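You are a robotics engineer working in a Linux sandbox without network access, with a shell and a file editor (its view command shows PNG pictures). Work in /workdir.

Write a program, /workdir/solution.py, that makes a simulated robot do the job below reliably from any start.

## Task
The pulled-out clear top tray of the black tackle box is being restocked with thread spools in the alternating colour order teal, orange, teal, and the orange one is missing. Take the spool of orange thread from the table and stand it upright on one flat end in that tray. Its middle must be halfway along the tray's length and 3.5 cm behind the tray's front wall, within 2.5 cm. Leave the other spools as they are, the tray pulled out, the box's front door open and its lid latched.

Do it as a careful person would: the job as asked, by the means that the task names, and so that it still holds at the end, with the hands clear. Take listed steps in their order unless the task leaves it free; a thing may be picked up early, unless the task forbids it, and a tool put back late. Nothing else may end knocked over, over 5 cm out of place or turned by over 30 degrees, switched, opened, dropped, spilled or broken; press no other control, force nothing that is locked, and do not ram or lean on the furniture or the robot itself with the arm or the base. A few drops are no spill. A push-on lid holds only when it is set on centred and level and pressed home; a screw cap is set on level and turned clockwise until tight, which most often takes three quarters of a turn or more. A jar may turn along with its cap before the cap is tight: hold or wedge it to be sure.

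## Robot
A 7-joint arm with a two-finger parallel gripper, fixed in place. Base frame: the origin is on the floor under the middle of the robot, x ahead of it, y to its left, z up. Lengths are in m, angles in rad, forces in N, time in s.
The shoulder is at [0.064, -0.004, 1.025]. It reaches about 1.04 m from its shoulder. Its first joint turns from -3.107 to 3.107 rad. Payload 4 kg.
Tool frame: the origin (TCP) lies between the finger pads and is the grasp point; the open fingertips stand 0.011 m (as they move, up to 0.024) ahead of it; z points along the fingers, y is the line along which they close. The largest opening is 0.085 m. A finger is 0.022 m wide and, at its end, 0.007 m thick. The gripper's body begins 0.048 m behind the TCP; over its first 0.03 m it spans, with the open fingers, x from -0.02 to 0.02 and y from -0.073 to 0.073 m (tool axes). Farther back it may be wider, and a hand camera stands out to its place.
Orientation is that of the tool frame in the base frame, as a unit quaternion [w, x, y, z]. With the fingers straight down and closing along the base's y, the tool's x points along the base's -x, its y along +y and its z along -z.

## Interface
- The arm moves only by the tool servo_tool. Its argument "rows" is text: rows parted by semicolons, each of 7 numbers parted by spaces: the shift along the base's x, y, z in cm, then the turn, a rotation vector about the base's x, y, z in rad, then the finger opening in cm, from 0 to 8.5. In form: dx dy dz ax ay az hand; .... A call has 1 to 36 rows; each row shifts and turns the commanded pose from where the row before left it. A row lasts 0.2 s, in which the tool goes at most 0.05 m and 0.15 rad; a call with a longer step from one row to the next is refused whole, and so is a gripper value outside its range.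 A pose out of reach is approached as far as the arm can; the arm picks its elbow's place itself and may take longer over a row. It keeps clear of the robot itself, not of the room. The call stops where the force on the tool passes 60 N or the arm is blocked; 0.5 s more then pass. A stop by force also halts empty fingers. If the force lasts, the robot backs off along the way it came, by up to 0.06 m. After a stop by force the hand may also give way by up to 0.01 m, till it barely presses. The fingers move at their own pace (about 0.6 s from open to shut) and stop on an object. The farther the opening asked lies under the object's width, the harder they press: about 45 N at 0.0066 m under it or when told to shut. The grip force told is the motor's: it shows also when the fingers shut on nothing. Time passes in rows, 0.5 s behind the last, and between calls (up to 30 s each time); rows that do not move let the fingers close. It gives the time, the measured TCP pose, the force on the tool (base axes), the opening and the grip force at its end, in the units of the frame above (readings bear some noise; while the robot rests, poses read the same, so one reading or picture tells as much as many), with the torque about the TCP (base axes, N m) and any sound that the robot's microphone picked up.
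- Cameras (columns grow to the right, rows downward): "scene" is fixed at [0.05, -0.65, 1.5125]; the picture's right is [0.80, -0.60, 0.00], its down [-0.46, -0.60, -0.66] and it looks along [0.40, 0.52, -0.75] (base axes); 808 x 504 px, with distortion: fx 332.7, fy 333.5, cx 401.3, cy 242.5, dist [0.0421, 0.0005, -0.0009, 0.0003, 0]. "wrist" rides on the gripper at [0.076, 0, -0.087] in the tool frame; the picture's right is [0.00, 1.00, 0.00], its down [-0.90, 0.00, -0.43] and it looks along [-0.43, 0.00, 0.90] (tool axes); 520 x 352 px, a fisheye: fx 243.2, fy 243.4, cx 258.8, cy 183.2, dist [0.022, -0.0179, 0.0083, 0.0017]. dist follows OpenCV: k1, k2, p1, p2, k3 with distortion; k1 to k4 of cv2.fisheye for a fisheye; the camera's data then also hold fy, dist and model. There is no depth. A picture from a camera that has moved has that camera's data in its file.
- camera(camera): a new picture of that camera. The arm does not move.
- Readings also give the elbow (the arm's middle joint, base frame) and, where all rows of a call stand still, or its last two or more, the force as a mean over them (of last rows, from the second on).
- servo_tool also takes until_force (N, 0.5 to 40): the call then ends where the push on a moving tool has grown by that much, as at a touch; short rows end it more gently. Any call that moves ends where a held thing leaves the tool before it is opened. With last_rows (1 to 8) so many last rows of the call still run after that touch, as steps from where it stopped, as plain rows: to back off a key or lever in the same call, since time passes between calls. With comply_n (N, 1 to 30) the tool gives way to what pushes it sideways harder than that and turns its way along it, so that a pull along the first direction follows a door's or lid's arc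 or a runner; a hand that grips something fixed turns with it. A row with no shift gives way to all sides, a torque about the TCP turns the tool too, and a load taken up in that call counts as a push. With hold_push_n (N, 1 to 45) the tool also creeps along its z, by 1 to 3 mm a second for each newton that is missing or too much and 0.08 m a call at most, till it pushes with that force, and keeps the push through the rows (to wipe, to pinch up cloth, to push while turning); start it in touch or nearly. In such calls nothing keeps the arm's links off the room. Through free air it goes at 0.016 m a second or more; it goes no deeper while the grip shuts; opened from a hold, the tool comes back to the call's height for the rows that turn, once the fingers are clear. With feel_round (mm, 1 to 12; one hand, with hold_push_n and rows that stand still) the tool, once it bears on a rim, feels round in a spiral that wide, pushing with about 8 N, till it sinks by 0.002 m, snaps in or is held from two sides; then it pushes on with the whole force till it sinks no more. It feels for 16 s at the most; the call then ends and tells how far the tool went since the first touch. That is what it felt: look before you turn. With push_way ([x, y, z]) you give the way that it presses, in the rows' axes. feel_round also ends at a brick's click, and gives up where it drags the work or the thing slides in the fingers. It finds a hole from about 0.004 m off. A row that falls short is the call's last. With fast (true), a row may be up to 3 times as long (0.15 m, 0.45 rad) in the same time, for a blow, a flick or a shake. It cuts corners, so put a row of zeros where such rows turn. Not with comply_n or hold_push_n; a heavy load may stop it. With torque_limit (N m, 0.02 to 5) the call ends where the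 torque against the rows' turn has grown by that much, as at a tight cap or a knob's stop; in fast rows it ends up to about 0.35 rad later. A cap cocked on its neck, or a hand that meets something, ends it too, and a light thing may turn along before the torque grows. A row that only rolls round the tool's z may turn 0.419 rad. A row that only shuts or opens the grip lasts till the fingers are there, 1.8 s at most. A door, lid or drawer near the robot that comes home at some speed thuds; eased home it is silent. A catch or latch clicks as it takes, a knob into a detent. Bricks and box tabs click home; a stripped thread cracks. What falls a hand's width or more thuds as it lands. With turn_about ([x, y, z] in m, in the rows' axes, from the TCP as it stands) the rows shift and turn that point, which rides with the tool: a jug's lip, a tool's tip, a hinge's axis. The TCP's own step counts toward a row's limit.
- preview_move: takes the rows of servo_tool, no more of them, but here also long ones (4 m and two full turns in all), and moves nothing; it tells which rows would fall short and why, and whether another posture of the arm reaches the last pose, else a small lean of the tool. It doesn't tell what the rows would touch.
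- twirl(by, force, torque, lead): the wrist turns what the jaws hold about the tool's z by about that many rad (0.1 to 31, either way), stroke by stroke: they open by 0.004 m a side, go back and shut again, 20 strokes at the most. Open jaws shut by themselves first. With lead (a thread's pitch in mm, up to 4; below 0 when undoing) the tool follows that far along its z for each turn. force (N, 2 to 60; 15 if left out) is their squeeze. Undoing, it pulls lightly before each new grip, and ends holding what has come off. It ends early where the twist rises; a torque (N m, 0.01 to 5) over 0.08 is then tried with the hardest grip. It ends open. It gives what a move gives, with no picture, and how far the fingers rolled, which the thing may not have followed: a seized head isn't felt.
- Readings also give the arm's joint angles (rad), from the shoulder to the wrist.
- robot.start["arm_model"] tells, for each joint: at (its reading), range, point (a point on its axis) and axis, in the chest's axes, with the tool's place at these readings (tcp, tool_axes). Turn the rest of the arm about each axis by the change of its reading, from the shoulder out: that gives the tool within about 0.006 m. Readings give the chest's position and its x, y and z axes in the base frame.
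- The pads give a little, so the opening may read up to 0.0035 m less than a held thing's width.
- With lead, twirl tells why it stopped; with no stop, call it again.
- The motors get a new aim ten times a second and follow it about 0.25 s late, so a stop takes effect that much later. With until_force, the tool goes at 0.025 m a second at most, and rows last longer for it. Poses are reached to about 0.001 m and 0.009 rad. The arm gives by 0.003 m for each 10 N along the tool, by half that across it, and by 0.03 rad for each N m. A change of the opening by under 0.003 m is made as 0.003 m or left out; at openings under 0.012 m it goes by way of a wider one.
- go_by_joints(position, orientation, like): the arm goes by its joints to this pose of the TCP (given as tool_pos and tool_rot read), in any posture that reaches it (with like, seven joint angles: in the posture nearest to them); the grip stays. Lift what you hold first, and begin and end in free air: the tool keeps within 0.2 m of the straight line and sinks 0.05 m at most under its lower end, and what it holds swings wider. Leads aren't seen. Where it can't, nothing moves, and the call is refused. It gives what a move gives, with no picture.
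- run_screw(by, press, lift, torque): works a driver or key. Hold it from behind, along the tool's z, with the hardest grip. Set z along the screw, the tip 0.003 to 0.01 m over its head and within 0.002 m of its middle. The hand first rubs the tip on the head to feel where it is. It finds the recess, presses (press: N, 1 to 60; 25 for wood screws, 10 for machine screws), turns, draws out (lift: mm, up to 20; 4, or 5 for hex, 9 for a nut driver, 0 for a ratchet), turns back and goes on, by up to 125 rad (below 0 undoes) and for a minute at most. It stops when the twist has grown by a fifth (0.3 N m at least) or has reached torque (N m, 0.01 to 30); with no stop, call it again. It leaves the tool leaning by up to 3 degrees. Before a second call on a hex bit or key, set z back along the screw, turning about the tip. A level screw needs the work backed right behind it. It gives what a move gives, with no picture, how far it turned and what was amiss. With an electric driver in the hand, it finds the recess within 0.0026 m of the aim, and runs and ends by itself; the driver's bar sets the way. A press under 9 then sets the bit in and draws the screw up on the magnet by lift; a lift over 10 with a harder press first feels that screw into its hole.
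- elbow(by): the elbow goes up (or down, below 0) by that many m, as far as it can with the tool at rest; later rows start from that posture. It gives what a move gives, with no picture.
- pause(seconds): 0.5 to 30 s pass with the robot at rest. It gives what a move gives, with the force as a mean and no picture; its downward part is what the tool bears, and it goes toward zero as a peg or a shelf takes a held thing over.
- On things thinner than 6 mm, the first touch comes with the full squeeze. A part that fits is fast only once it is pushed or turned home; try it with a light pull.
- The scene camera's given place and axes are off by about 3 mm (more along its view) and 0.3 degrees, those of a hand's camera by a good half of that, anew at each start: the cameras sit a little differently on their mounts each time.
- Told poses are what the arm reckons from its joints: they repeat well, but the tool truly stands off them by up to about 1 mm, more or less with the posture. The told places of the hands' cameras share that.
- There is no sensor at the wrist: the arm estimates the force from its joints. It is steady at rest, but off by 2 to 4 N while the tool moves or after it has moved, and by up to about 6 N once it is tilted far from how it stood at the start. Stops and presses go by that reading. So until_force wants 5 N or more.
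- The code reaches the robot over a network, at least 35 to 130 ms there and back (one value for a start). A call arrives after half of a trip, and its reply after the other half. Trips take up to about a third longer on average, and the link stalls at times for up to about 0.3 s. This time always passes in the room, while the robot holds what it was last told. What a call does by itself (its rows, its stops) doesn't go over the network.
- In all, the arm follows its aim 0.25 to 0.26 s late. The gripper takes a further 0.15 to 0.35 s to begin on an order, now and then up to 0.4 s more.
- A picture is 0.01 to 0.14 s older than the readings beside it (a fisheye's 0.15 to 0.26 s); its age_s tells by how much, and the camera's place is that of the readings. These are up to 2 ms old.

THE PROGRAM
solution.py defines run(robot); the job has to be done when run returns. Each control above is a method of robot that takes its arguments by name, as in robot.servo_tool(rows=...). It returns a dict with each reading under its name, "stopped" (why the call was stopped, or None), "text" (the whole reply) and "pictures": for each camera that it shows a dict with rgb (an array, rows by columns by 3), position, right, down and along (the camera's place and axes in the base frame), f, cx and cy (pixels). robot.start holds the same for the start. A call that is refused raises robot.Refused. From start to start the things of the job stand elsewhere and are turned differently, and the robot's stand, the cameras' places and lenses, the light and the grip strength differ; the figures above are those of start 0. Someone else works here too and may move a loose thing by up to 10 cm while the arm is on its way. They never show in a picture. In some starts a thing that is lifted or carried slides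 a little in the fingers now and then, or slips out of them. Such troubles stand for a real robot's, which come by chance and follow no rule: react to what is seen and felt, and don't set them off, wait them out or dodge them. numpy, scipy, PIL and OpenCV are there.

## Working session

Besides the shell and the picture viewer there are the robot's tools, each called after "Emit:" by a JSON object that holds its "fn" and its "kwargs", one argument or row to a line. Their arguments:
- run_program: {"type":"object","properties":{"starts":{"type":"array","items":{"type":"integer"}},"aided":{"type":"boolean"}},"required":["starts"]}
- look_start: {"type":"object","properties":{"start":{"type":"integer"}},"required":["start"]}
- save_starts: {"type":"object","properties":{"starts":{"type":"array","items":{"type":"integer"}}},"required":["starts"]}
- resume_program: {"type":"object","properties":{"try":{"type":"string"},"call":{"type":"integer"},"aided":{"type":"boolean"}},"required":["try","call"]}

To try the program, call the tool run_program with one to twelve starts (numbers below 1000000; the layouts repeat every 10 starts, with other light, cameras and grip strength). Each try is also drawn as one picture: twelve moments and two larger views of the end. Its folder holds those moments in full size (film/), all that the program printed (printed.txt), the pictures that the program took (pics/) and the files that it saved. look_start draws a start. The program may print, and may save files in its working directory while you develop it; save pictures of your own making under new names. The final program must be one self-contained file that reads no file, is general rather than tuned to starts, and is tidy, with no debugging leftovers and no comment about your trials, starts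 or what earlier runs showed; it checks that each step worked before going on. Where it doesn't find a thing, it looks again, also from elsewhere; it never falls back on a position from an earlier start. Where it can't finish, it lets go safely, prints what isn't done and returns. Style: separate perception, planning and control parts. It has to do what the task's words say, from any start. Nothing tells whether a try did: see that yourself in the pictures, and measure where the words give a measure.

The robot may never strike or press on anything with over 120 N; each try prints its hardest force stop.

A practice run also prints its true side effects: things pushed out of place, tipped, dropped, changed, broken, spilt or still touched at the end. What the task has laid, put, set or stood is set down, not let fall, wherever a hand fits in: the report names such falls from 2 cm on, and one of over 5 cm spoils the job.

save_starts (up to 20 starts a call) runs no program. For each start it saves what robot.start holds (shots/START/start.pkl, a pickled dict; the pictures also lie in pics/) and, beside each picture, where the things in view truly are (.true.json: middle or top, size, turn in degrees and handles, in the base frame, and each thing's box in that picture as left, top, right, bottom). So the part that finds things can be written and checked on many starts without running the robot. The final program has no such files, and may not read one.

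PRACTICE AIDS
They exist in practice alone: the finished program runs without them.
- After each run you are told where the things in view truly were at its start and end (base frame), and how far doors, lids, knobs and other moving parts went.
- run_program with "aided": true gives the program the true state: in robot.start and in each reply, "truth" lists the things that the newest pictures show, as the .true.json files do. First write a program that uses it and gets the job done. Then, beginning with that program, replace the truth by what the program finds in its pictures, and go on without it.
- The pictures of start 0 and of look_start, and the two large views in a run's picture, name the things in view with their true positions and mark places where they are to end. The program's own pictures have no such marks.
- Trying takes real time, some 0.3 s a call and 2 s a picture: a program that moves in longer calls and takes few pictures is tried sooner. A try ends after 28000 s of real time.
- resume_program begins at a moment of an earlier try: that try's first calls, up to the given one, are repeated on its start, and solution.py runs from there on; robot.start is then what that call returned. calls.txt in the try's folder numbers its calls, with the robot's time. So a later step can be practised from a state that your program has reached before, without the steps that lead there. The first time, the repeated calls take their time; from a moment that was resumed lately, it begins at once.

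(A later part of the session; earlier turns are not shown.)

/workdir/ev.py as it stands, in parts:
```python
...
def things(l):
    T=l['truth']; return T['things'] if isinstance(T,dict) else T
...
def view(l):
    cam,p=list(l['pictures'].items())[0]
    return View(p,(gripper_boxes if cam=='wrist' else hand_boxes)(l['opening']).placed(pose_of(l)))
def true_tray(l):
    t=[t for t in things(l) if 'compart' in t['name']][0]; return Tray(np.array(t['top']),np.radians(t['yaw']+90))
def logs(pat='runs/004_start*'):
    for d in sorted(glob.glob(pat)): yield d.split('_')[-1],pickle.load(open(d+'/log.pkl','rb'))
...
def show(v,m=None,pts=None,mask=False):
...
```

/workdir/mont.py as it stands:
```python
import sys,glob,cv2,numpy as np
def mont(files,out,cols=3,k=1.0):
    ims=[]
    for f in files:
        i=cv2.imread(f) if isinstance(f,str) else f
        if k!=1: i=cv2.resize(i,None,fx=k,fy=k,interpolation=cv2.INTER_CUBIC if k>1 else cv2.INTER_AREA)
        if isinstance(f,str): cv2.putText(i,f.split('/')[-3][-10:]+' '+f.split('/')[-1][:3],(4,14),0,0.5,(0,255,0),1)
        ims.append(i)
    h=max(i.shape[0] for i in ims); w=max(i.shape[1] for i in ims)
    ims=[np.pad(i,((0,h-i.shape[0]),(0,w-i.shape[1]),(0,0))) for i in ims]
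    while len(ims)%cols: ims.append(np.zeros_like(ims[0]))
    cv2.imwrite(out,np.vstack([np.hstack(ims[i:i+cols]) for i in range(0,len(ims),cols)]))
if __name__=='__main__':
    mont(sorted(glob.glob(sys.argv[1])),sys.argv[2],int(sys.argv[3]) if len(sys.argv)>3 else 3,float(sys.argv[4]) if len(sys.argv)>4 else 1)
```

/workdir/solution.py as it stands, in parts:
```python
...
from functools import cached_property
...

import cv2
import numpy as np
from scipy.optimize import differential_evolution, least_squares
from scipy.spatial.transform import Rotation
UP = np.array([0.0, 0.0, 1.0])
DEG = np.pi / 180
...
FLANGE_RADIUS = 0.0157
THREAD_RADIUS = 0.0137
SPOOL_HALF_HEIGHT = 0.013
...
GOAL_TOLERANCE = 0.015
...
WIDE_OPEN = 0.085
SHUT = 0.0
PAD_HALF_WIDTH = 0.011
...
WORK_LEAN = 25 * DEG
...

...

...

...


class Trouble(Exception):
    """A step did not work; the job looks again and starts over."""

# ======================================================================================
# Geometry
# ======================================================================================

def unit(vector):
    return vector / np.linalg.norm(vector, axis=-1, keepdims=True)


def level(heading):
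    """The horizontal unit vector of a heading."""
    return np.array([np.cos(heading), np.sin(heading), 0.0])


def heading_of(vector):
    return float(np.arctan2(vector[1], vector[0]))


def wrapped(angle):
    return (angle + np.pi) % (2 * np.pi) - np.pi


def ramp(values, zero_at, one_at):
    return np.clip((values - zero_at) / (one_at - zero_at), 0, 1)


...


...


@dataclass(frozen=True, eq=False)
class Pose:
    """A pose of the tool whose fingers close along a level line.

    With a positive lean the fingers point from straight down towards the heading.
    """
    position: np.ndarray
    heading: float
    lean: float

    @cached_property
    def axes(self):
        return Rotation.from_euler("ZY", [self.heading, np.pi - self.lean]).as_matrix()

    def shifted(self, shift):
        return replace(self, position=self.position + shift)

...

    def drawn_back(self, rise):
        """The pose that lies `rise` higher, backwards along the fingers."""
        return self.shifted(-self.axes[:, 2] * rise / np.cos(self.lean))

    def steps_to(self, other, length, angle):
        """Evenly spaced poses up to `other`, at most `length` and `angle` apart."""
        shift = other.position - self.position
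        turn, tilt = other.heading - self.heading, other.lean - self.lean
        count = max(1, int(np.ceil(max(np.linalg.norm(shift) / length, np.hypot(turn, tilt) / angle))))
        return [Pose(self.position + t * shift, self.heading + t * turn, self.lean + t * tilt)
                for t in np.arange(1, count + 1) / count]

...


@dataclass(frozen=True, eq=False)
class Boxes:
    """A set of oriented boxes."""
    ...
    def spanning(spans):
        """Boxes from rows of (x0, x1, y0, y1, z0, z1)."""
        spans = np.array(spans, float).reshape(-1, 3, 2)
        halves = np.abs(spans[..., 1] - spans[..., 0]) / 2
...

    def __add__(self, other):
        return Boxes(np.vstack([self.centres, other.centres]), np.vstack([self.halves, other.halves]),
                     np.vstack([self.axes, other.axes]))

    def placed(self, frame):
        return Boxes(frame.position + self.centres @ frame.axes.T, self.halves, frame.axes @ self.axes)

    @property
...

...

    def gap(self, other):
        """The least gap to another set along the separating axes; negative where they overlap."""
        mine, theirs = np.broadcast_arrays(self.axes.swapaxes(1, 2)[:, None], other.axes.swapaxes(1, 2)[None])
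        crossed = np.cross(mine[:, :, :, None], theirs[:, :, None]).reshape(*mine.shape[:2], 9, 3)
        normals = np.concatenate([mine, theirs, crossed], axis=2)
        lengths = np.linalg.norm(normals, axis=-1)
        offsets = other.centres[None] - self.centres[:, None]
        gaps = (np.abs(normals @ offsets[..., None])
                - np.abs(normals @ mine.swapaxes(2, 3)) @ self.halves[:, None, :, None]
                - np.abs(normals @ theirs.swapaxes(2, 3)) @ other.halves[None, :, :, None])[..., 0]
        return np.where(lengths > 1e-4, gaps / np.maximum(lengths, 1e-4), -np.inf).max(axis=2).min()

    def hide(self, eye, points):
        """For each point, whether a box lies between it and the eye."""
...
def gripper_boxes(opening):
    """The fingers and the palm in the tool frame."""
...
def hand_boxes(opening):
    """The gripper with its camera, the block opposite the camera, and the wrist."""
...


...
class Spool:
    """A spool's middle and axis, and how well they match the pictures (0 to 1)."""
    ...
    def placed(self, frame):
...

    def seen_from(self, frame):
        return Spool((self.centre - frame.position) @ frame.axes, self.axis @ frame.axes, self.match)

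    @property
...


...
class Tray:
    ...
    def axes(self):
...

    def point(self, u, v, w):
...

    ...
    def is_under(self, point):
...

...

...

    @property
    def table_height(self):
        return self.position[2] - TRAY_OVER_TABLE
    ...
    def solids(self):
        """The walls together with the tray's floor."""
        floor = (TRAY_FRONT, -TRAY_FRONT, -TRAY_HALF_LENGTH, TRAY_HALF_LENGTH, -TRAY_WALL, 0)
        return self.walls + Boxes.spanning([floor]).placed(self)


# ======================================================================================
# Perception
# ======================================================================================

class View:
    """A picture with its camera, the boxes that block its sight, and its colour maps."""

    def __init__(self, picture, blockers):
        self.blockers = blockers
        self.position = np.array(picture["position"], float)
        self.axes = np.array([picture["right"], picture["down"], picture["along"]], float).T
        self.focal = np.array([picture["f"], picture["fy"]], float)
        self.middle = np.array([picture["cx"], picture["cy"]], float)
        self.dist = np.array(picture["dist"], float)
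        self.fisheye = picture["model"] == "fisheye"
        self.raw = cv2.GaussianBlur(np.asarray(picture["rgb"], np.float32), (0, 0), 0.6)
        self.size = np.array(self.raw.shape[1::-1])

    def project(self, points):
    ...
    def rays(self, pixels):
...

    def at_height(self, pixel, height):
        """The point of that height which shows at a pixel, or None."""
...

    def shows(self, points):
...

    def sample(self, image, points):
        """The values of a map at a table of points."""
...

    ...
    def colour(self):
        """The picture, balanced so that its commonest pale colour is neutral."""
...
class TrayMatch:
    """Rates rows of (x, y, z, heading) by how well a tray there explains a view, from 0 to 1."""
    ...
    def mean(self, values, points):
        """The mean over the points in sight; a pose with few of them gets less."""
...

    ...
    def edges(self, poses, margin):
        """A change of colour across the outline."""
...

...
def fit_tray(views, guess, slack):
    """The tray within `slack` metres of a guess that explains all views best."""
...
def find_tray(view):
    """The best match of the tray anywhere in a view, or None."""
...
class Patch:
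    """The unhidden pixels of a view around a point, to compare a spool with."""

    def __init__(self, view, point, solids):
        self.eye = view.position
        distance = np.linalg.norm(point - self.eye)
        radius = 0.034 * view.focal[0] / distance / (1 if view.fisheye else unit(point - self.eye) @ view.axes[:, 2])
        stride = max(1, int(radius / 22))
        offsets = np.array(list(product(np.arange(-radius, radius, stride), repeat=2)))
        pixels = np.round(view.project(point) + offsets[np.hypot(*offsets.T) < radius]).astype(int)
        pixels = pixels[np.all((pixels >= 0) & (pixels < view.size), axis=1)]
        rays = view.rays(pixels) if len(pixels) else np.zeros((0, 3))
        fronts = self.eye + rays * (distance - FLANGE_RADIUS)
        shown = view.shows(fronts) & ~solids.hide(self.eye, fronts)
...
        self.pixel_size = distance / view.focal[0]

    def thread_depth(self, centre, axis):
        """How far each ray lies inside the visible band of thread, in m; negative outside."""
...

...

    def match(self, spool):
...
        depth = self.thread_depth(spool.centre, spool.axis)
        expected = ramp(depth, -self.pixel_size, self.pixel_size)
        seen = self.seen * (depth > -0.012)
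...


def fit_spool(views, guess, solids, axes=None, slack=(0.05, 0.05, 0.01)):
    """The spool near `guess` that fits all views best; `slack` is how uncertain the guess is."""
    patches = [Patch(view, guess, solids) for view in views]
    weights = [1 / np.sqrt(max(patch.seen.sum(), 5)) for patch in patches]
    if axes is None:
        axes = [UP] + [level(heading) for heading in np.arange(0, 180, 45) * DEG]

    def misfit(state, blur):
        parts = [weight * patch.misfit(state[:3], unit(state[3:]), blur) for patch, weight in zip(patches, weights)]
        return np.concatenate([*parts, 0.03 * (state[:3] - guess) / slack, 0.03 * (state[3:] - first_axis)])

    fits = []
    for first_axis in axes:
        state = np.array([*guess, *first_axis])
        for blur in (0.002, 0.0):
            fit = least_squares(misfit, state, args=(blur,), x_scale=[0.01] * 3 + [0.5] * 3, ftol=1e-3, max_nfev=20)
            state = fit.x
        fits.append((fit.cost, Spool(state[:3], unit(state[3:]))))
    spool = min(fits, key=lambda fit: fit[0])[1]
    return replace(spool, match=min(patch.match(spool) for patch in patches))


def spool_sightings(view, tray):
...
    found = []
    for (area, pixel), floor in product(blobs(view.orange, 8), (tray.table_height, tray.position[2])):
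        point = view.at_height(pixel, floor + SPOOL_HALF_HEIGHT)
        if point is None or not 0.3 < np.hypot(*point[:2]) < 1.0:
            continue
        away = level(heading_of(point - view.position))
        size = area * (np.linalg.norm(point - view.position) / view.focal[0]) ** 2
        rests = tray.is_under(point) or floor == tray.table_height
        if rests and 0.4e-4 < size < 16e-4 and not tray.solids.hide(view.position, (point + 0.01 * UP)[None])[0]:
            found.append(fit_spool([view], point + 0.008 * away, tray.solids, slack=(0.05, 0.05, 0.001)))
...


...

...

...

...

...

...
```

```bash
cd /workdir && python3 - <<'E'
s=open('solution.py').read()
s=s.replace('''import numpy as np
from scipy.optimize''','''import numpy as np
from scipy.optimize''').replace("from itertools import product","from itertools import islice, product")
s=s.replace('''PAD_HALF_WIDTH = 0.011
WORK_LEAN = 25 * DEG
''','''PAD_HALF_WIDTH = 0.011
HAND_CAMERA = np.array([0.076, 0.0, -0.087])
WORK_LEAN = 25 * DEG
LEAN_RANGE = (-50 * DEG, 45 * DEG)

# Room that the hand keeps.
TRAVEL_MARGIN = 0.012
CLUTTER_HEIGHT = 0.03
CARRY_HEIGHT = 0.045
FINGERTIP_HEIGHT = 0.005

# Lengths of one 0.2 s row of motion.
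FREE_STEP = 0.035
CARRY_STEP = 0.02
TOUCH_STEP = 0.002

ATTEMPTS = 10
''')
s=s.replace('''def ramp(values, zero_at, one_at):
    return np.clip((values - zero_at) / (one_at - zero_at), 0, 1)
''','''def ramp(values, zero_at, one_at):
    return np.clip((values - zero_at) / (one_at - zero_at), 0, 1)


def lattice(xs, ys, zs):
    return np.array(list(product(xs, ys, zs)), float)


def rings(centre, radii):
    """Points on level circles around a centre."""
    return centre + np.array([radius * level(heading) for radius in radii for heading in np.arange(0, 360, 15) * DEG])
''')
s=s.replace('''def lattice(us, vs, ws):
    return np.array(list(product(us, vs, ws)), float)


''','')
s=s.replace('''    def drawn_back(self, rise):''','''    def at_height(self, height):
        return self.shifted((height - self.position[2]) * UP)

    def drawn_back(self, rise):''')
s=s.replace('''                for t in np.arange(1, count + 1) / count]

''','''                for t in np.arange(1, count + 1) / count]

    def steps_through(self, stops, length, angle):
        return [pose for start, end in zip([self, *stops], stops) for pose in start.steps_to(end, length, angle)]

''')
s=s.replace('''    def gap(self, other):''','''    @property
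    def lowest(self):
        return (self.centres[:, 2] - (np.abs(self.axes[:, 2]) * self.halves).sum(axis=1)).min()

    def points(self, margin):
        """Points spread over the boxes, when these are grown by a margin."""
        local = lattice(*[(-1, 0, 1)] * 3) * (self.halves[:, None] + margin)
        return (self.centres[:, None] + local @ self.axes.swapaxes(1, 2)).reshape(-1, 3)

    def gap(self, other):''')
s=s.replace('''        return Spool((self.centre - frame.position) @ frame.axes, self.axis @ frame.axes, self.match)
''','''        return Spool((self.centre - frame.position) @ frame.axes, self.axis @ frame.axes, self.match)

    @property
    def foot(self):
        return np.array([*self.centre[:2], self.bottom])
''')
s=s.replace('''    @property
    def table_height(self):''','''    def has_at_goal(self, spool):
        miss = spool.foot - self.goal
        return spool.tilt < 20 * DEG and np.hypot(*miss[:2]) < GOAL_TOLERANCE and abs(miss[2]) < 0.012

    @property
    def table_height(self):''')
s=s.replace('''    @cached_property
    def orange(self):''','''    @cached_property
    def pale(self):
        brightest = self.colour.max(axis=2)
        return ramp(self.colour.min(axis=2) / brightest, 0.62, 0.78) * ramp(brightest, 45, 75)

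    @cached_property
    def orange(self):''')
s=s.replace('''        self.rays, self.seen = rays[shown], view.orange[pixels[shown, 1], pixels[shown, 0]]
''','''        columns, rows = pixels[shown].T
        self.rays, self.seen, self.pale = rays[shown], view.orange[rows, columns], view.pale[rows, columns]
''')
a=s.index('    def match(self, spool):'); b=s.index('def fit_spool(')
s=s[:a]+'''    def flange_paleness(self, spool):
        """How much of the flange that faces the eye is white."""
        facing = spool.axis * np.sign((self.eye - spool.centre) @ spool.axis)
        offset = self.eye - spool.centre - SPOOL_HALF_HEIGHT * facing
        along = np.minimum(self.rays @ facing, -1e-3)
        radii = np.linalg.norm(offset - self.rays * (offset @ facing / along)[:, None], axis=1)
        on_flange = (radii - FLANGE_RADIUS) * along > self.pixel_size
        return (self.pale[on_flange].sum() + 1) / (on_flange.sum() + 1)

    def match(self, spool):
        """The overlap of the expected and the seen thread as a share of their union, given a white flange."""
        depth = self.thread_depth(spool.centre, spool.axis)
        expected = ramp(depth, -self.pixel_size, self.pixel_size)
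        seen = self.seen * (depth > -0.012)
        overlap = np.minimum(expected, seen).sum() / max(np.maximum(expected, seen).sum(), 1)
        return overlap * ramp(self.flange_paleness(spool), 0.2, 0.75)


'''+s[b:]
s=s.replace('''    """Spools that would explain the orange patches of one view, on the table or in the tray."""''','''    """Spools on the table or in the tray that explain the orange patches of one view, the best first."""''')
s=s.replace('''slack=(0.05, 0.05, 0.001)))
    return found''','''slack=(0.05, 0.05, 0.001)))
    return sorted((spool for spool in found if spool.match > 0.5), key=lambda spool: -spool.match)


class Ground:
    """What the views of a resting spool tell about other things around it."""

    def __init__(self, views, spool):
        self.views, self.spool = views, spool
        around = rings(spool.foot, (0.03, 0.045, 0.06))
        self.bare = [np.median(self.tones(view, around), axis=0) for view in views]

    def tones(self, view, points):
        shown = view.shows(points) & ~self.spool.boxes.hide(view.position, points)
        return view.sample(view.tones, points[None])[0][shown]

    def clutter(self, points):
        """The share of the places under the points where something else than the bare support shows."""
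        places = np.column_stack([points[:, :2], np.full(len(points), self.spool.bottom + 0.008)])
        steps = np.concatenate([np.linalg.norm(self.tones(view, places) - bare, axis=1)
                                for view, bare in zip(self.views, self.bare)])
        return ramp(steps, 0.25, 0.5).mean() if len(steps) else 1.0

    def clutter_under(self, boxes):
        points = boxes.points(0.005)
        return self.clutter(points[points[:, 2] < self.spool.bottom + CLUTTER_HEIGHT])''')
s+='''

# ======================================================================================
# Planning
# ======================================================================================

@dataclass(frozen=True, eq=False)
class Grasp:
    pose: Pose
    opening: float

    @property
    def stand_off(self):
        return self.pose.drawn_back(CARRY_HEIGHT)


def loaded_hand(held):
    """The hand with a spool that is given in the tool frame."""
    return hand_boxes(2 * FLANGE_RADIUS) + held.boxes


def righting_lean(held):
    """The lean at which a held spool comes nearest to upright."""
    return wrapped(2 * np.arctan2(held.axis[0], held.axis[2])) / 2


def grasp_pose(spool, heading, lean, beyond):
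    """Fingers that point at the spool, or `beyond` it, as deep as the support allows."""
    aim = Pose(spool.foot + (FLANGE_RADIUS + 0.001) * UP + beyond * level(heading), heading, lean)
    return aim.drawn_back(spool.bottom + FINGERTIP_HEIGHT - gripper_boxes(2 * FLANGE_RADIUS).placed(aim).lowest)


def grasp_effort(spool, pose):
    """How far a grasp is from one with which the spool can go straight into the tray."""
    held = spool.seen_from(pose)
    lean, skew = righting_lean(held), np.arcsin(min(1.0, abs(held.axis[1])))
    if skew > 45 * DEG:
        return 2.0 + np.sin(2 * skew) + abs(pose.lean - WORK_LEAN)
    tilt_left = abs(lean - np.clip(lean, *LEAN_RANGE))
    return 3 * np.sin(2 * skew) + 3 * tilt_left + 0.3 * abs(lean - WORK_LEAN) + 0.5 * abs(abs(pose.lean) - WORK_LEAN)


def release_pose(held, foot, heading, lean):
    """The pose in which the held spool, or else a fingertip, comes to rest on a point."""
    pose = Pose(np.zeros(3), heading, lean)
    spool = held.placed(pose)
    return pose.shifted(foot - [*spool.centre[:2], min(spool.bottom, gripper_boxes(2 * FLANGE_RADIUS).placed(pose).lowest)])


class Planner:
    """Chooses poses and routes that are in reach and keep clear of the tackle box and the table.

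    `turn` is the direction, +1 or -1, in which the hand can turn far in the arm's posture.
    """

    def __init__(self, tray, turn, can_reach):
        self.tray, self.turn, self.can_reach = tray, turn, can_reach
        self.forward = level(tray.heading)

    def headings(self, first=0.0):
        """Headings in the hand's range, in steps of 15 degrees from `first`."""
        return first % (15 * DEG) + self.turn * np.arange(-45, 211, 15) * DEG

    def awkwardness(self, pose):
        """How far the hand is from pointing away from the robot, towards the tray."""
        return abs(pose.heading - self.tray.heading - (pose.lean < 0) * self.turn * 150 * DEG)

    def gap(self, boxes, pose):
        return boxes.placed(pose).gap(self.tray.solids)

    def clearances(self, boxes, pose):
        return np.array([self.gap(boxes, pose), boxes.placed(pose).lowest - self.tray.table_height - CLUTTER_HEIGHT])

    def detours(self, start, end):
        """Lists of stops: the straight way, then ways that pass higher and farther from the box."""
        yield [end]
        for nearest, rise in product((np.inf, -0.14, -0.22), (0.0, 0.05, 0.1)):
            first, last = (pose.shifted(min(0, nearest - self.tray.local(pose.position)[0]) * self.forward)
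                           for pose in (start, end))
            height = max(start.position[2], end.position[2]) + rise
            yield [first, first.at_height(height), last.at_height(height), last, end]

    def route(self, start, end, boxes, then=()):
        """The stops on a clear way to `end`, from where the poses `then` are in reach too; or None."""
        needed = np.minimum(self.clearances(boxes, start), self.clearances(boxes, end)).clip(max=TRAVEL_MARGIN) - 0.002
        clear = (stops for stops in self.detours(start, end)
                 if all((self.clearances(boxes, pose) > needed).all() for pose in start.steps_through(stops, 0.015, 0.1)))
        return next((stops for stops in islice(clear, 3) if self.can_reach([*stops, *then])), None)

    def tray_lookouts(self):
        """A far and a near pose from which the whole tray shows."""
        return [Pose(self.tray.goal - back * self.forward + rise * UP, self.tray.heading, lean)
                for back, rise, lean in ((0.17, 0.19, 30 * DEG), (0.08, 0.14, 20 * DEG))]

    def close_look(self, start, point, side):
        """The route to a pose that shows a point from the left or the right (`side` +1 or -1)."""
        back, rise = (0.02, 0.11) if side == self.turn else (0.05, 0.08)
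        boxes = hand_boxes(WIDE_OPEN)
        for farther, swing in product((0, 0.03, 0.06, 0.1), (0, 35, 70)):
            heading = self.tray.heading + (20 * side + swing * self.turn) * DEG
            pose = Pose(point - (back + farther) * level(heading) + rise * UP, heading, 10 * DEG)
            hidden = self.tray.solids.hide(pose.position + pose.axes @ HAND_CAMERA, (point + 0.006 * UP)[None])[0]
            if not hidden and self.gap(boxes, pose) > 0.015 and (stops := self.route(start, pose, boxes)):
                return stops
        return None

    def grasp(self, start, spool, ground):
        """The best grasp that has room and is in reach, and the route to its stand-off."""
        lying = spool.tilt > 30 * DEG
        leans = np.array((33, 42, 20, 10, -33, -45) if lying else (25, 17, 33, 42)) * DEG
        options = []
        for heading, lean, beyond, opening in product(self.headings(heading_of(spool.axis) if lying else self.tray.heading),
                                                      leans, (0, 0.006), (0.062, 0.046)):
            pose = grasp_pose(spool, heading, lean, beyond)
            cost = grasp_effort(spool, pose) + 0.15 * self.awkwardness(pose) + 50 * beyond + 15 * (0.062 - opening)
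            options.append((cost + 8 * ground.clutter_under(hand_boxes(opening).placed(pose)), Grasp(pose, opening)))
        for margin, (_, grasp) in product((0.01, 0.004), sorted(options, key=lambda option: option[0])):
            boxes = hand_boxes(grasp.opening)
            if all(self.gap(boxes, pose) > margin or self.rests_on_floor(boxes, pose, margin)
                   for pose in grasp.stand_off.steps_to(grasp.pose, 0.015, 1)) \\
                    and (stops := self.route(start, grasp.stand_off, boxes, then=[grasp.pose])):
                return grasp, stops
        raise Trouble("there is no room to take the spool")
'''
open('solution.py','w').write(s)
E
cat > t.py <<'E'
from ev import *
def sp_true(l):
    c=[t for t in things(l) if 'spool' in t['name']]
    return c[0] if c else None
R={}
for n,log in logs():
    tt=true_tray(log[0])
    for l in log:
        v=view(l); t=sp_true(l); c=np.array(t['centre']) if t else np.zeros(3)
        if l['tag'] in('lifted','hover'):
            if not t: continue
            s=fit_spool([v],c+[0.003,0,0.003],tt.solids,axes=[UP],slack=(0.005,0.005,0.005))
            print(n,l['tag'],np.round((s.centre-c)*1000,1),'t%.0f m%.2f'%(np.degrees(s.tilt),s.match), 'edges',[round(float(TrayMatch(v).edges(np.array([[*tt.point(du,0,0),tt.heading]]),0.006)[0]),2) for du in(-0.02,-0.01,0,0.01,0.02)] if l['tag']=='hover' else '')
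            continue
        ss=spool_sightings(v,tt)
        good=[s.match for s in ss if np.linalg.norm(s.centre-c)<0.04]; bad=[s.match for s in ss if np.linalg.norm(s.centre-c)>=0.04]
        R.setdefault(l['tag']+list(l['pictures'])[0],[]).append('%d/%d'%(100*max(good,default=0),100*max(bad,default=0)))
for k,v in R.items(): print(k,*v)
E
python3 t.py
```

```text
start0 lifted [-0.1 -0.1 -1.9] t2 m0.97 edges 
start0 hover [-1.8 -0.9 -0.5] t1 m0.79 edges [0.54, 0.74, 0.82, 0.46, 0.56]
start1 lifted [-0.1  2.4 -0.6] t1 m0.96 edges 
start1 hover [ 3.3  2.4 -3.5] t2 m0.95 edges [0.69, 0.66, 0.83, 0.5, 0.55]
start11 lifted [ 5.  -0.7 -5.6] t3 m0.96 edges 
start11 lifted [ 2.8 -1.8 -3.9] t1 m0.94 edges 
start11 hover [ 4.2 -1.6 -5.8] t3 m0.94 edges [0.71, 0.72, 0.83, 0.48, 0.57]
start19 lifted [ 5.5  0.1 -1.1] t0 m0.93 edges 
start19 hover [ 5.6 -0.7 -1.9] t3 m0.89 edges [0.66, 0.7, 0.83, 0.53, 0.58]
start2 lifted [ 5.1 -0.7 -3.3] t1 m0.96 edges 
start2 hover [ 7.  -1.2 -4.7] t3 m0.95 edges [0.67, 0.66, 0.84, 0.49, 0.57]
start3 lifted [-2.3 -1.1 -0.7] t1 m0.96 edges 
start3 hover [-0.5 -1.2 -2.2] t2 m0.84 edges [0.69, 0.77, 0.76, 0.47, 0.56]
start4 lifted [ 8.1  2.1 -5.7] t2 m0.95 edges 
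start4 hover [ 9.1  1.4 -6.1] t3 m0.95 edges [0.65, 0.7, 0.83, 0.5, 0.61]
start5 lifted [ 1.7 -0.3 -2.4] t1 m0.95 edges 
start5 hover [ 2.1 -0.5 -3.6] t2 m0.94 edges [0.68, 0.64, 0.82, 0.45, 0.54]
start6 lifted [-0.2 -1.5 -0.7] t0 m0.96 edges 
start6 lifted [-1.5 -1.5 -0.1] t2 m0.94 edges 
start6 hover [-0.3 -1.3 -0.6] t0 m0.92 edges [0.68, 0.64, 0.83, 0.48, 0.54]
start7 lifted [-0.8  4.   1.4] t2 m0.94 edges 
start7 hover [1.1 3.  0.5] t1 m0.93 edges [0.67, 0.67, 0.83, 0.52, 0.54]
start8 lifted [ 4.  -0.9 -2. ] t1 m0.95 edges 
start8 hover [ 4.3 -1.2 -2.3] t1 m0.83 edges [0.66, 0.69, 0.83, 0.47, 0.57]
start9 lifted [ 4.3 -1.5 -3.8] t1 m0.93 edges 
surveywrist 73/75 82/60 79/60 73/69 77/59 76/73 78/69 82/59 81/67 80/58 78/59 66/79
surveyscene 77/64 84/74 83/65 80/0 86/0 85/0 75/64 79/0 85/0 87/0 87/0 84/69
survey2wrist 87/67 90/62 87/64 86/55 89/60 90/81 86/64 89/61 89/65 91/63 88/61 87/65
tray1wrist 0/0 0/0 0/0 0/0 0/0 0/0 0/0 0/0 0/0 0/0 0/0 0/0
tray2wrist 0/0 0/0 0/0 0/0 0/0 0/0 0/0 0/0 0/0 0/0 0/0 0/0
spool1wrist 92/59 93/52 91/60 88/60 91/56 92/0 94/0 92/71 93/0 93/58 91/0 94/0 92/61 90/57 88/56
spool2wrist 96/0 96/0 96/0 94/0 94/0 96/0 96/0 96/0 95/0 96/0 96/0 95/0 96/0 96/50 96/0 96/0 96/0 96/0 0/96 95/0 96/0 95/0
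graspwrist 95/59 96/59 96/0 95/0 95/0 96/0 97/66 96/0 97/0 97/0 96/0 96/0 96/69 96/0
releasedwrist 95/0 96/0 90/0 59/0 94/0 95/0 88/0 94/0 95/0 96/0 89/0
finalwrist 92/0 93/0 89/0 81/0 92/0 93/0 89/0 92/0 92/0 92/0 91/0
lostscene 86/73
```

```bash
cd /workdir && cat > t.py <<'E'
from ev import *
def sp_true(l):
    c=[t for t in things(l) if 'spool' in t['name']]
    return c[0] if c else None
ims=[]
for n,log in logs():
    tt=true_tray(log[0]); o=[]
    for l in log:
        v=view(l); t=sp_true(l); c=np.array(t['centre']) if t else np.zeros(3)
        cast=v.raw[150,250]/(v.colour[150,250]-1e-3)
        if 'wrist' in l['pictures']: o.append('%s %d/%d'%(l['tag'][:2],100*cast[0]/cast[2],100*cast[1]/cast[2]))
        if l['tag'] in('survey','survey2','spool1','grasp') and len(ims)<40:
            for s in spool_sightings(v,tt):
                if np.linalg.norm(s.centre-c)>0.04 and s.match>0.68:
                    u=np.round(v.project(s.centre)).astype(int); im=np.pad(show(v),((30,30),(30,30),(0,0)))[u[1]:u[1]+60,u[0]:u[0]+60]
                    im=cv2.resize(im,None,fx=3,fy=3,interpolation=cv2.INTER_CUBIC); cv2.putText(im,'%.2f t%d'%(s.match,np.degrees(s.tilt)),(2,12),0,0.45,(255,0,0),1); cv2.putText(im,'%.2f %.2f'%tuple(s.centre[:2]),(2,172),0,0.45,(255,0,0),1); ims.append(im)
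    print(n,*o)
mont(ims,'pics/a.png',8)
E
python3 t.py
```

```text
start0 su 124/111 su 129/114 tr 125/112 tr 123/111 sp 130/114 sp 129/114 sp 132/115 sp 132/115 gr 132/115 li 131/115 ho 110/107 re 114/108 fi 124/112
start1 su 118/109 su 118/110 tr 117/109 tr 116/108 sp 120/110 sp 122/111 sp 120/111 sp 121/111 gr 122/112 li 122/112 ho 115/108 re 116/108 fi 116/108
start11 su 106/102 su 110/104 tr 109/103 tr 108/102 sp 110/104 sp 109/103 gr 109/103 li 109/103 sp 108/103 sp 110/103 gr 109/103 li 109/103 ho 107/102 re 107/102 fi 108/102
start19 su 121/111 su 126/114 tr 122/111 tr 121/111 sp 128/114 sp 127/114 gr 127/114 li 125/113 ho 116/109 re 120/111 fi 121/111
start2 su 103/100 su 106/102 tr 104/101 tr 104/100 sp 106/102 sp 107/102 gr 106/102 li 105/101 ho 103/100 re 103/100 fi 104/100
start3 su 123/110 su 124/111 tr 123/110 tr 122/110 sp 125/111 sp 125/112 gr 126/112 li 125/112 ho 121/110 re 121/110 fi 122/110
start4 su 103/102 su 105/104 tr 103/103 tr 103/102 sp 103/103 sp 105/104 gr 106/104 li 106/104 ho 102/102 re 102/102 fi 103/102
start5 su 104/102 su 105/102 tr 105/102 tr 105/102 sp 105/102 sp 105/103 sp 106/103 gr 105/102 li 106/103 ho 103/101 re 103/101 fi 104/102
start6 su 124/108 su 127/109 tr 122/106 tr 121/106 sp 128/110 sp 127/109 gr 127/109 li 127/109 sp 129/110 sp 127/109 gr 125/109 li 127/109 ho 118/106 re 121/107 fi 122/107
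start7 su 117/109 su 118/109 tr 117/108 tr 116/108 sp 118/109 sp 120/110 sp 120/110 gr 120/110 li 119/110 ho 114/107 re 115/108 fi 116/108
start8 su 98/99 su 98/99 tr 98/99 tr 98/99 sp 98/99 sp 98/100 sp 99/100 sp 99/100 gr 99/100 li 99/100 ho 96/98 re 97/98 fi 97/98
start9 su 134/116 su 135/117 tr 133/116 tr 132/115 sp 139/119 sp 138/119 gr 139/119 li 138/118 sp 139/119
```

View /workdir/pics/a.png

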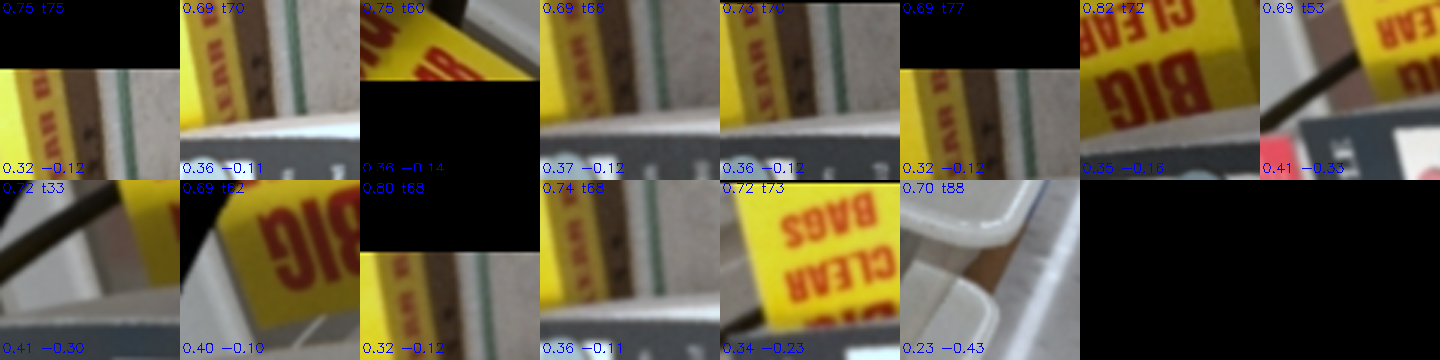

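```bash
cd /workdir && cat > t.py <<'E'
from ev import *
def sp_true(l):
    c=[t for t in things(l) if 'spool' in t['name']]
    return c[0] if c else None
ims=[]
for n,log in logs():
    tt=true_tray(log[0]); o=[]
    for l in log:
        if l['tag'] not in('hover','released','final'): continue
        v=view(l); t=sp_true(l); c=np.array(t['centre']) if t else np.zeros(3)
        s=fit_spool([v],c,tt.solids,slack=(0.05,0.05,0.001))
        if s.match<0.9:
            P=Patch(v,s.centre,tt.solids)
            u=np.round(v.project(s.centre)).astype(int)
            cut=lambda im:cv2.resize(np.pad(im,((50,50),(50,50),(0,0)))[u[1]:u[1]+100,u[0]:u[0]+100],None,fx=2,fy=2,interpolation=cv2.INTER_CUBIC)
            im=cut(show(v)); cv2.putText(im,'%s %s %.2f f%.2f'%(n[5:],l['tag'][:3],s.match,P.flange_paleness(s)),(2,12),0,0.45,(255,255,0),1)
            ims.append(np.vstack([im,cut(show(v,v.orange)),cut(show(v,v.pale))]))
mont(ims,'pics/a.png',8)
E
python3 t.py
```

```text
(no output)
```

View /workdir/pics/a.png

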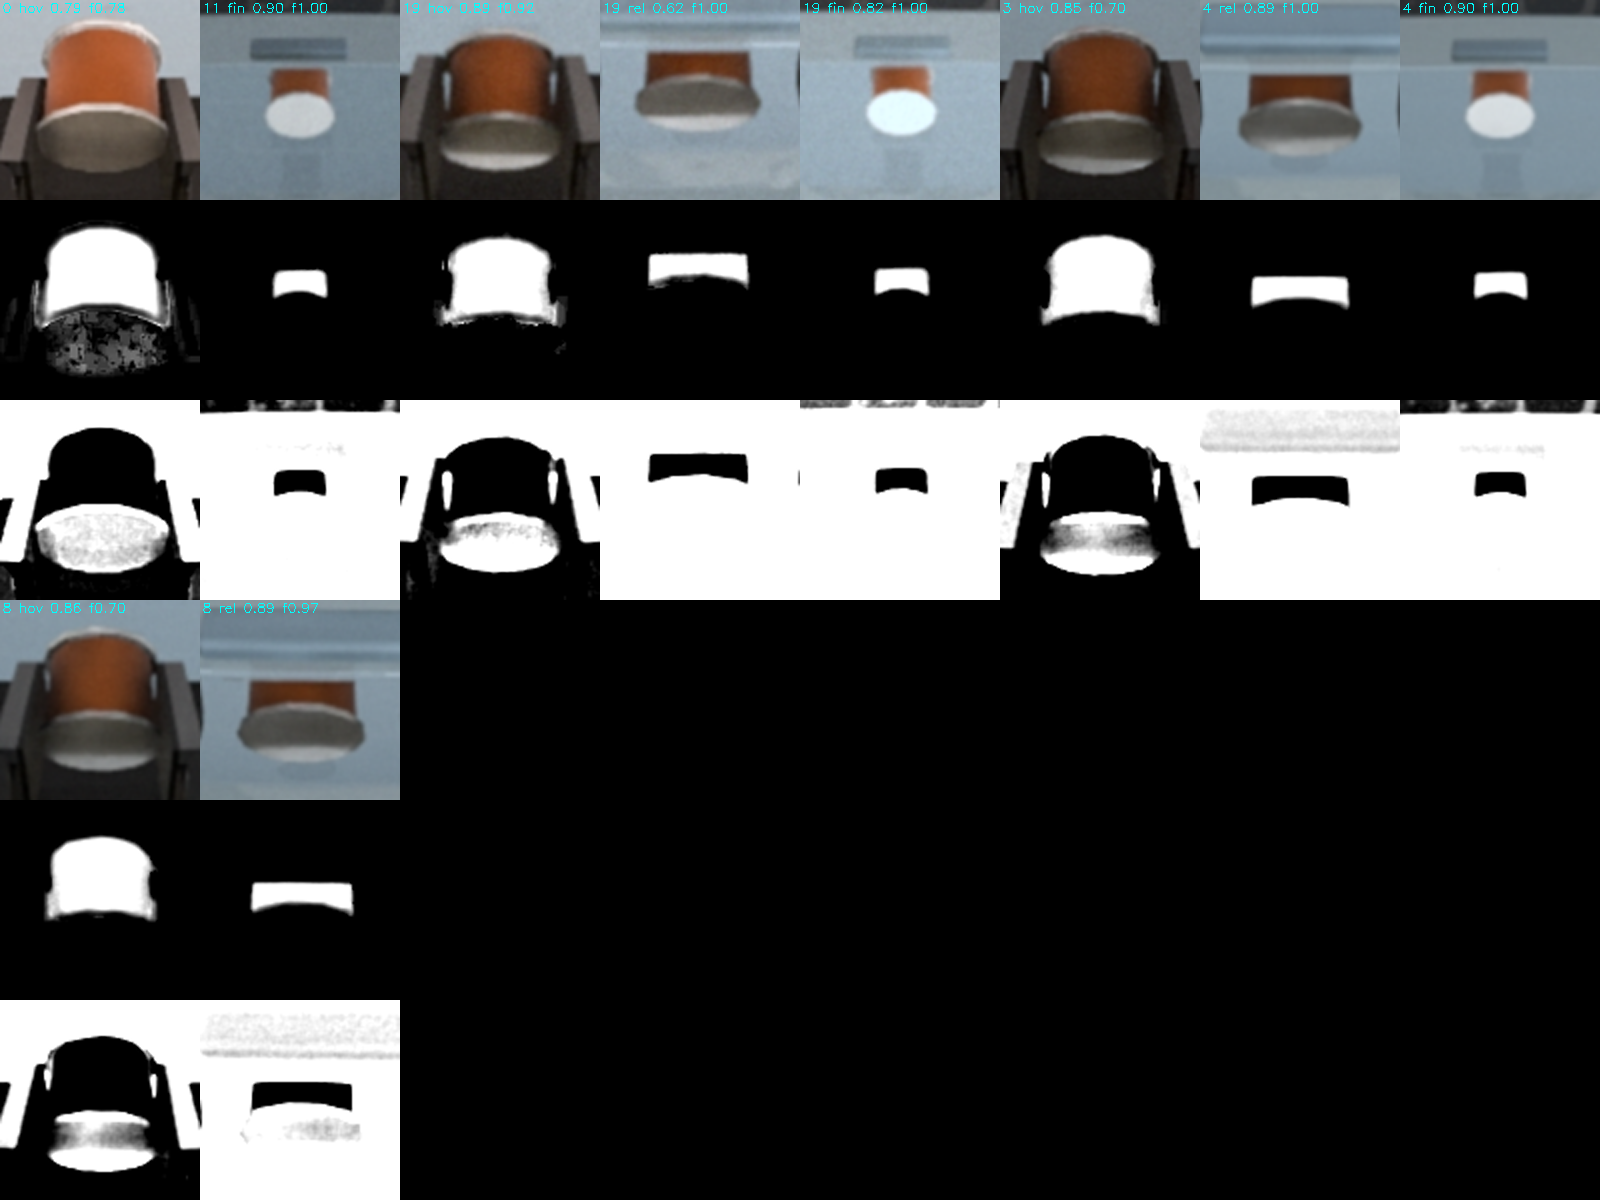

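```bash
cd /workdir && python3 - <<'E'
s=open('solution.py').read()
def rep(a,b,cnt=1):
    global s
    assert s.count(a)>=1,a
    s=s.replace(a,b)
rep('''    def points(self, margin):
        """Points spread over the boxes, when these are grown by a margin."""
        local = lattice(*[(-1, 0, 1)] * 3) * (self.halves[:, None] + margin)
''','''    def grown(self, margin):
        return replace(self, halves=self.halves + margin)

    def points(self):
        """Points spread over the boxes."""
        local = lattice(*[(-1, 0, 1)] * 3) * self.halves[:, None]
''')
rep("boxes.points(0.005)","boxes.grown(0.005).points()")
rep('''        return self.walls + Boxes.spanning([floor]).placed(self)
''','''        return self.walls + Boxes.spanning([floor]).placed(self)

    @cached_property
    def screens(self):
        """What may hide a spool from a camera."""
        return self.solids.grown(0.004)
''')
a=s.index('    @cached_property\n    def colour(self):'); b=s.index('    @cached_property\n    def tones(self):')
s=s[:a]+s[b:]
rep('''class View:
    """A picture with its camera, the boxes that block its sight, and its colour maps."""

    def __init__(self, picture, blockers):
''','''def colour_cast(rgb):
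    """The gains of red, green and blue that tint the commonest pale colour of a picture."""
    pixels = np.asarray(rgb, np.float32)[::2, ::2].reshape(-1, 3)
    pixels = pixels[(pixels.max(axis=1) > 60) & (pixels.max(axis=1) < 245)]
    cast = np.ones(3, np.float32)
    for palest in (0.3, 0.2, 0.12):
        balanced = pixels / cast
        pale = pixels[balanced.min(axis=1) > (1 - palest) * balanced.max(axis=1)]
        pale = pale[pale[:, 0] > 0.95 * pale[:, 2]]
        if len(pale) > 200:
            cast = np.median(pale / pale.mean(axis=1, keepdims=True), axis=0)
    return cast


class View:
    """A picture with its camera, the boxes that block its sight, and its colour maps."""

    def __init__(self, picture, cast, blockers):
''')
rep('''        self.size = np.array(self.raw.shape[1::-1])
''','''        self.colour = self.raw / cast + 1e-3
        self.size = np.array(self.raw.shape[1::-1])
''')
rep("ramp(self.colour.min(axis=2) / brightest, 0.62, 0.78) * ramp(brightest, 45, 75)","ramp(self.colour.min(axis=2) / brightest, 0.58, 0.74) * ramp(brightest, 20, 40)")
rep("def __init__(self, view, point, solids):","def __init__(self, view, point, screens):")
rep("~solids.hide(self.eye, fronts)","~screens.hide(self.eye, fronts)")
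rep("def fit_spool(views, guess, solids,","def fit_spool(views, guess, screens,")
rep("Patch(view, guess, solids)","Patch(view, guess, screens)")
rep("point + 0.008 * away, tray.solids,","point + 0.008 * away, tray.screens,")
rep('''    return sorted((spool for spool in found if spool.match > 0.5), key=lambda spool: -spool.match)
''','''    return sorted((spool for spool in found if spool.match > 0.45), key=likelihood, reverse=True)


def held_spool(view, pose, expected, tray):
    """The spool in the tool frame as one view shows it, which tells nothing of its distance; or None."""
    guess = expected.placed(pose)
    seen = fit_spool([view], guess.centre, tray.screens, axes=[guess.axis], slack=(0.01, 0.01, 0.01))
    sight, shift = unit(guess.centre - view.position), seen.centre - guess.centre
    turned = abs(seen.axis @ guess.axis) < np.cos(8 * DEG)
    spool = Spool(guess.centre + shift - (shift @ sight) * sight, seen.axis if turned else guess.axis)
    return spool.seen_from(pose) if seen.match > 0.55 else None
''')
rep('''def spool_sightings(view, tray):''','''def likelihood(spool):
    """A spool at rest stands or lies; a fit in between is less to be trusted."""
    return spool.match - 0.3 * np.sin(2 * spool.tilt) ** 2


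def spool_sightings(view, tray):''')
a=s.index('    def close_look(self');
s=s[:a]+'''    def search_lookouts(self):
        """Poses that show the table before the tray, under it and to either side, and the tray's inside."""
        return [Pose(self.tray.point(u, v, w), self.tray.heading + swing * DEG, lean * DEG)
                for u, v, w, swing, lean in ((-0.4, 0, 0.22, 0, 15), (-0.32, 0, 0.02, 0, 30), (-0.08, 0, 0.16, 0, 10),
                                             (-0.3, -0.1, 0.18, -30, 10), (-0.3, 0.1, 0.18, 30, 10))]

    def close_look(self, start, point, headings):
        """The route to a pose that shows the side of a spool at a point from one of the headings, or None."""
        boxes = hand_boxes(WIDE_OPEN)
        offsets = ((0.03, 0.09), (0.02, 0.125), (0.06, 0.08), (0.1, 0.07), (0.15, 0.06))
        for heading, away, (back, rise) in product(headings, (0, 0.03), offsets):
            pose = Pose(point - back * level(heading) - away * self.forward + rise * UP, heading, 10 * DEG)
            side = point - THREAD_RADIUS * level(heading) + 0.003 * UP
            hidden = self.tray.screens.hide(pose.position + pose.axes @ HAND_CAMERA, side[None])[0]
            if not hidden and self.gap(boxes, pose) > 0.015 and (stops := self.route(start, pose, boxes)):
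                return stops
        return None

    def grasp(self, start, spool, ground):
        """The best grasp that has room and is in reach, and the route to its stand-off."""
        lying = spool.tilt > 30 * DEG
        headings = self.headings(heading_of(spool.axis) if lying else self.tray.heading)
        leans = np.array((33, 42, 20, 10, -33, -45) if lying else (25, 17, 33, 42)) * DEG
        obstacles = self.tray.walls if self.tray.is_under(spool.centre) else self.tray.solids
        options = []
        for heading, lean, beyond, opening in product(headings, leans, (0, 0.006), (0.062, 0.046)):
            grasp = Grasp(grasp_pose(spool, heading, lean, beyond), opening)
            hand = hand_boxes(opening)
            gap = min(hand.placed(pose).gap(obstacles) for pose in grasp.stand_off.steps_to(grasp.pose, 0.02, 1))
            if gap > 0.003:
                cost = grasp_effort(spool, grasp.pose) + 0.15 * self.awkwardness(grasp.pose) + 50 * beyond \\
                    + 15 * (0.062 - opening) + 1.5 * ramp(gap, 0.012, 0.003) \\
                    + 8 * ground.clutter_under(hand.placed(grasp.pose))
                options.append((cost, grasp))
        for _, grasp in sorted(options, key=lambda option: option[0])[:80]:
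            if stops := self.route(start, grasp.stand_off, hand_boxes(grasp.opening), then=[grasp.pose]):
                return grasp, stops
        raise Trouble("there is no room to take the spool")

    def lift(self, pose, held):
        """Straight up, unless there is more room backwards along the fingers."""
        boxes = loaded_hand(held)
        ways = pose.shifted(CARRY_HEIGHT * UP), pose.drawn_back(CARRY_HEIGHT)
        return max(ways, key=lambda end: min(TRAVEL_MARGIN, *(self.gap(boxes, step) for step in pose.steps_to(end, 0.015, 1))))

    def release_in_tray(self, held):
        """The pose that stands the held spool on the goal, or None if it cannot stand there."""
        for lean in righting_lean(held) + np.array([0, -4, 4, -8, 8]) * DEG:
            pose = release_pose(held, self.tray.goal, self.tray.heading, lean)
            gap = min(loaded_hand(held).placed(step).gap(self.tray.walls) for step in (pose, pose.shifted(CARRY_HEIGHT * UP)))
            if lean > 0 and held.placed(pose).tilt < 12 * DEG and gap > 0.007:
                return pose
        return None

    def release_on_table(self, start, held, ground):
        """A pose that leaves the held spool on bare table, as upright as can be, and the route to above it."""
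        lean = np.clip(righting_lean(held), *LEAN_RANGE) if abs(held.axis[1]) < 0.7 else WORK_LEAN
        boxes = loaded_hand(held)
        options = []
        for shift, heading in product(lattice((-0.04, 0, 0.04, 0.08), (-0.05, 0, 0.05), [0]), self.headings()[::2]):
            foot = ground.spool.foot + self.tray.axes @ shift
            pose = release_pose(held, foot, heading, lean)
            if self.gap(boxes, pose) > 0.03:
                clutter = ground.clutter(rings(foot, (0.02, 0.04, 0.06))) + ground.clutter_under(boxes.placed(pose))
                options.append((8 * clutter + 0.3 * self.awkwardness(pose) + 2 * np.linalg.norm(shift), pose))
        for _, pose in sorted(options, key=lambda option: option[0]):
            above = pose.shifted(CARRY_HEIGHT * UP)
            if stops := self.route(start, above, boxes, then=[pose, pose.drawn_back(CARRY_HEIGHT)]):
                return pose, stops
        raise Trouble("there is no place to stand the spool up")


# ======================================================================================
# Control
# ======================================================================================

class Arm:
    """Moves the tool through poses, works the fingers and takes pictures."""

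    def __init__(self, robot):
        self.robot, self.reading = robot, robot.start
        self.grip = WIDE_OPEN
        self.turn = -1 if robot.start["joint angles"][6] > 0 else 1
        self.casts = {"wrist": [], "scene": []}

    @property
    def rotation(self):
        w, x, y, z = self.reading["tool_rot"]
        return Rotation.from_quat([x, y, z, w])

    @property
    def pose(self):
        axes, middle = self.rotation.as_matrix(), self.turn * np.pi / 2
        heading = middle + wrapped(heading_of(np.cross(axes[:, 1], UP)) - middle)
        return Pose(np.array(self.reading["tool_pos"]), heading, np.arctan2(-axes[2, 0], -axes[2, 2]))

    @property
    def opening(self):
        return self.reading["opening"]

    @property
    def holds(self):
        return self.grip == SHUT and self.opening > 0.015

    def rows(self, poses):
        position, rotation, rows = self.pose.position, self.rotation, []
        for pose in poses:
            target = Rotation.from_matrix(pose.axes)
            rows.append([*(100 * (pose.position - position)), *(target * rotation.inv()).as_rotvec(), 100 * self.grip])
            position, rotation = pose.position, target
        return ";".join(" ".join(f"{number:.4f}" for number in row) for row in rows)

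    def can_reach(self, stops):
        rows = self.rows(self.pose.steps_through(stops, 0.15, 0.4))
        return "fall short" not in self.robot.preview_move(rows=rows)["text"]

    def servo(self, rows, **options):
        held = self.holds
        self.reading = self.robot.servo_tool(rows=rows, **options)
        if held and not self.holds:
            raise Trouble("the spool slipped out of the fingers")

    def move(self, target, step=FREE_STEP):
        """Goes straight to a pose and comes to rest there."""
        poses = self.pose.steps_to(target, step, 0.1)
        for first in range(0, len(poses), 35):
            part = poses[first:first + 35]
            self.servo(self.rows(part + part[-1:]))
            if self.reading["stopped"]:
                raise Trouble(f"the arm {self.reading['stopped']}")
        if np.linalg.norm(self.pose.position - target.position) > 0.008:
            raise Trouble("the arm fell short of its aim")

    def feel_towards(self, target, step, force):
        """Goes slowly to a pose; tells whether a touch ended the move."""
        self.servo(self.rows(self.pose.steps_to(target, step, 0.1)), until_force=force)
        return bool(self.reading["stopped"])

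    def set_grip(self, opening):
        self.grip = opening
        self.reading = self.robot.servo_tool(rows=f"0 0 0 0 0 0 {100 * opening:.2f}")

    def unfold(self, pose):
        """Rises, and goes to a pose in the posture in which the hand can lean and turn far."""
        self.move(self.pose.at_height(max(pose.position[2], self.pose.position[2])))
        x, y, z, w = Rotation.from_matrix(pose.axes).as_quat().tolist()
        posture = [1.3 * self.turn, 0.55, 2.0 * self.turn, 2.1, -0.8 * self.turn, 1.1, -2.2 * self.turn]
        try:
            self.reading = self.robot.go_by_joints(position=pose.position.tolist(), orientation=[w, x, y, z], like=posture)
        except self.robot.Refused:
            self.move(pose)

    def look(self, camera="wrist"):
        picture = self.robot.camera(camera=camera)["pictures"][camera]
        self.casts[camera].append(colour_cast(picture["rgb"]))
        blockers = gripper_boxes(self.opening) if camera == "wrist" else hand_boxes(self.opening)
        return View(picture, np.median(self.casts[camera], axis=0), blockers.placed(self.pose))


class Job:
    """The steps of the job, and what is known of the tray and the spool."""

    def __init__(self, robot):
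        self.arm = Arm(robot)
        self.troubles = (Trouble, robot.Refused)
        self.survey = Pose(np.array(robot.start["chest position"]) + [0.4, 0, 0.095], 0.0, 20 * DEG)
        self.planner = None
        self.tray_known = False
        self.last_seen = None
        self.table = None
        self.held = None
        self.set_down = False

    @property
    def tray(self):
        return self.planner.tray

    def follow(self, stops):
        for stop in stops:
            here = self.arm.pose
            if np.linalg.norm(stop.position - here.position) > 0.003 or not np.allclose(stop.axes, here.axes, atol=0.02):
                self.arm.move(stop, CARRY_STEP if self.arm.holds else FREE_STEP)

    def go(self, pose):
        boxes = loaded_hand(self.held) if self.arm.holds else hand_boxes(self.arm.opening)
        stops = self.planner.route(self.arm.pose, pose, boxes) if self.planner else [pose]
        if not stops:
            raise Trouble("there is no clear way for the hand")
        self.follow(stops)

    def look_from(self, pose):
        self.go(pose)
        return self.arm.look()

    # ---------------------------------------------------------------------------- the tray

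    def adopt(self, tray):
        self.planner = Planner(tray, self.arm.turn, self.arm.can_reach)

    def search_tray(self):
        """Looks round until the tray shows; gives the view that shows it."""
        for swing, rise in ((0, 0), (30, 0), (-30, 0), (0, 0.1)):
            position = self.survey.position + (rise + 0.05 * abs(np.sign(swing))) * UP
            view = self.look_from(Pose(position, swing * DEG, self.survey.lean))
            tray = find_tray(view)
            if tray and tray.match > 0.65:
                self.adopt(tray)
                return view
        raise Trouble("the tray is not to be seen")

    def measure_tray(self):
        views = [] if self.tray_known else [self.search_tray()]
        self.tray_known = False
        for index, slack in enumerate((0.1, 0.02)):
            views.append(self.look_from(self.planner.tray_lookouts()[index]))
            tray = fit_tray(views, self.tray, slack)
            if tray.match < 0.6:
                raise Trouble("the tray is not where it seemed to be")
            self.adopt(tray)
        self.tray_known = True

    # --------------------------------------------------------------------------- the spool

    def inspect(self, point):
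        """Looks at a place from two sides until both show a spool at rest; gives its Ground, or None."""
        for _ in range(5):
            views, headings = [], self.tray.heading + self.arm.turn * np.array([-25, 5, 40, 70]) * DEG
            for _ in range(2):
                stops = self.planner.close_look(self.arm.pose, point, headings)
                if not stops:
                    return None
                self.follow(stops)
                views.append(self.arm.look())
                headings = stops[-1].heading + self.arm.turn * np.array([50, 30, 80]) * DEG
            near = [spool for view in views[::-1] for spool in spool_sightings(view, self.tray)
                    if np.linalg.norm(spool.centre - point) < 0.2 and likelihood(spool) > 0.6]
            if not near:
                return None
            spool = fit_spool(views, near[0].centre, self.tray.screens, slack=(0.05, 0.05, 0.02))
            if spool.match > 0.75 and np.linalg.norm(spool.centre - point) < 0.05:
                return Ground(views, spool)
            point = near[0].centre
        return None

    def candidates(self):
        """Places where the spool may be, the likeliest first; looks from ever more lookouts."""
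        if self.last_seen is not None:
            yield self.last_seen
        earlier, tried = [], []
        for pose in self.planner.search_lookouts():
            try:
                views = [self.look_from(pose), self.arm.look("scene")]
            except self.troubles:
                continue
            ...
'''
open('solution.py','w').write(s)
E
```

```text
(no output)
```

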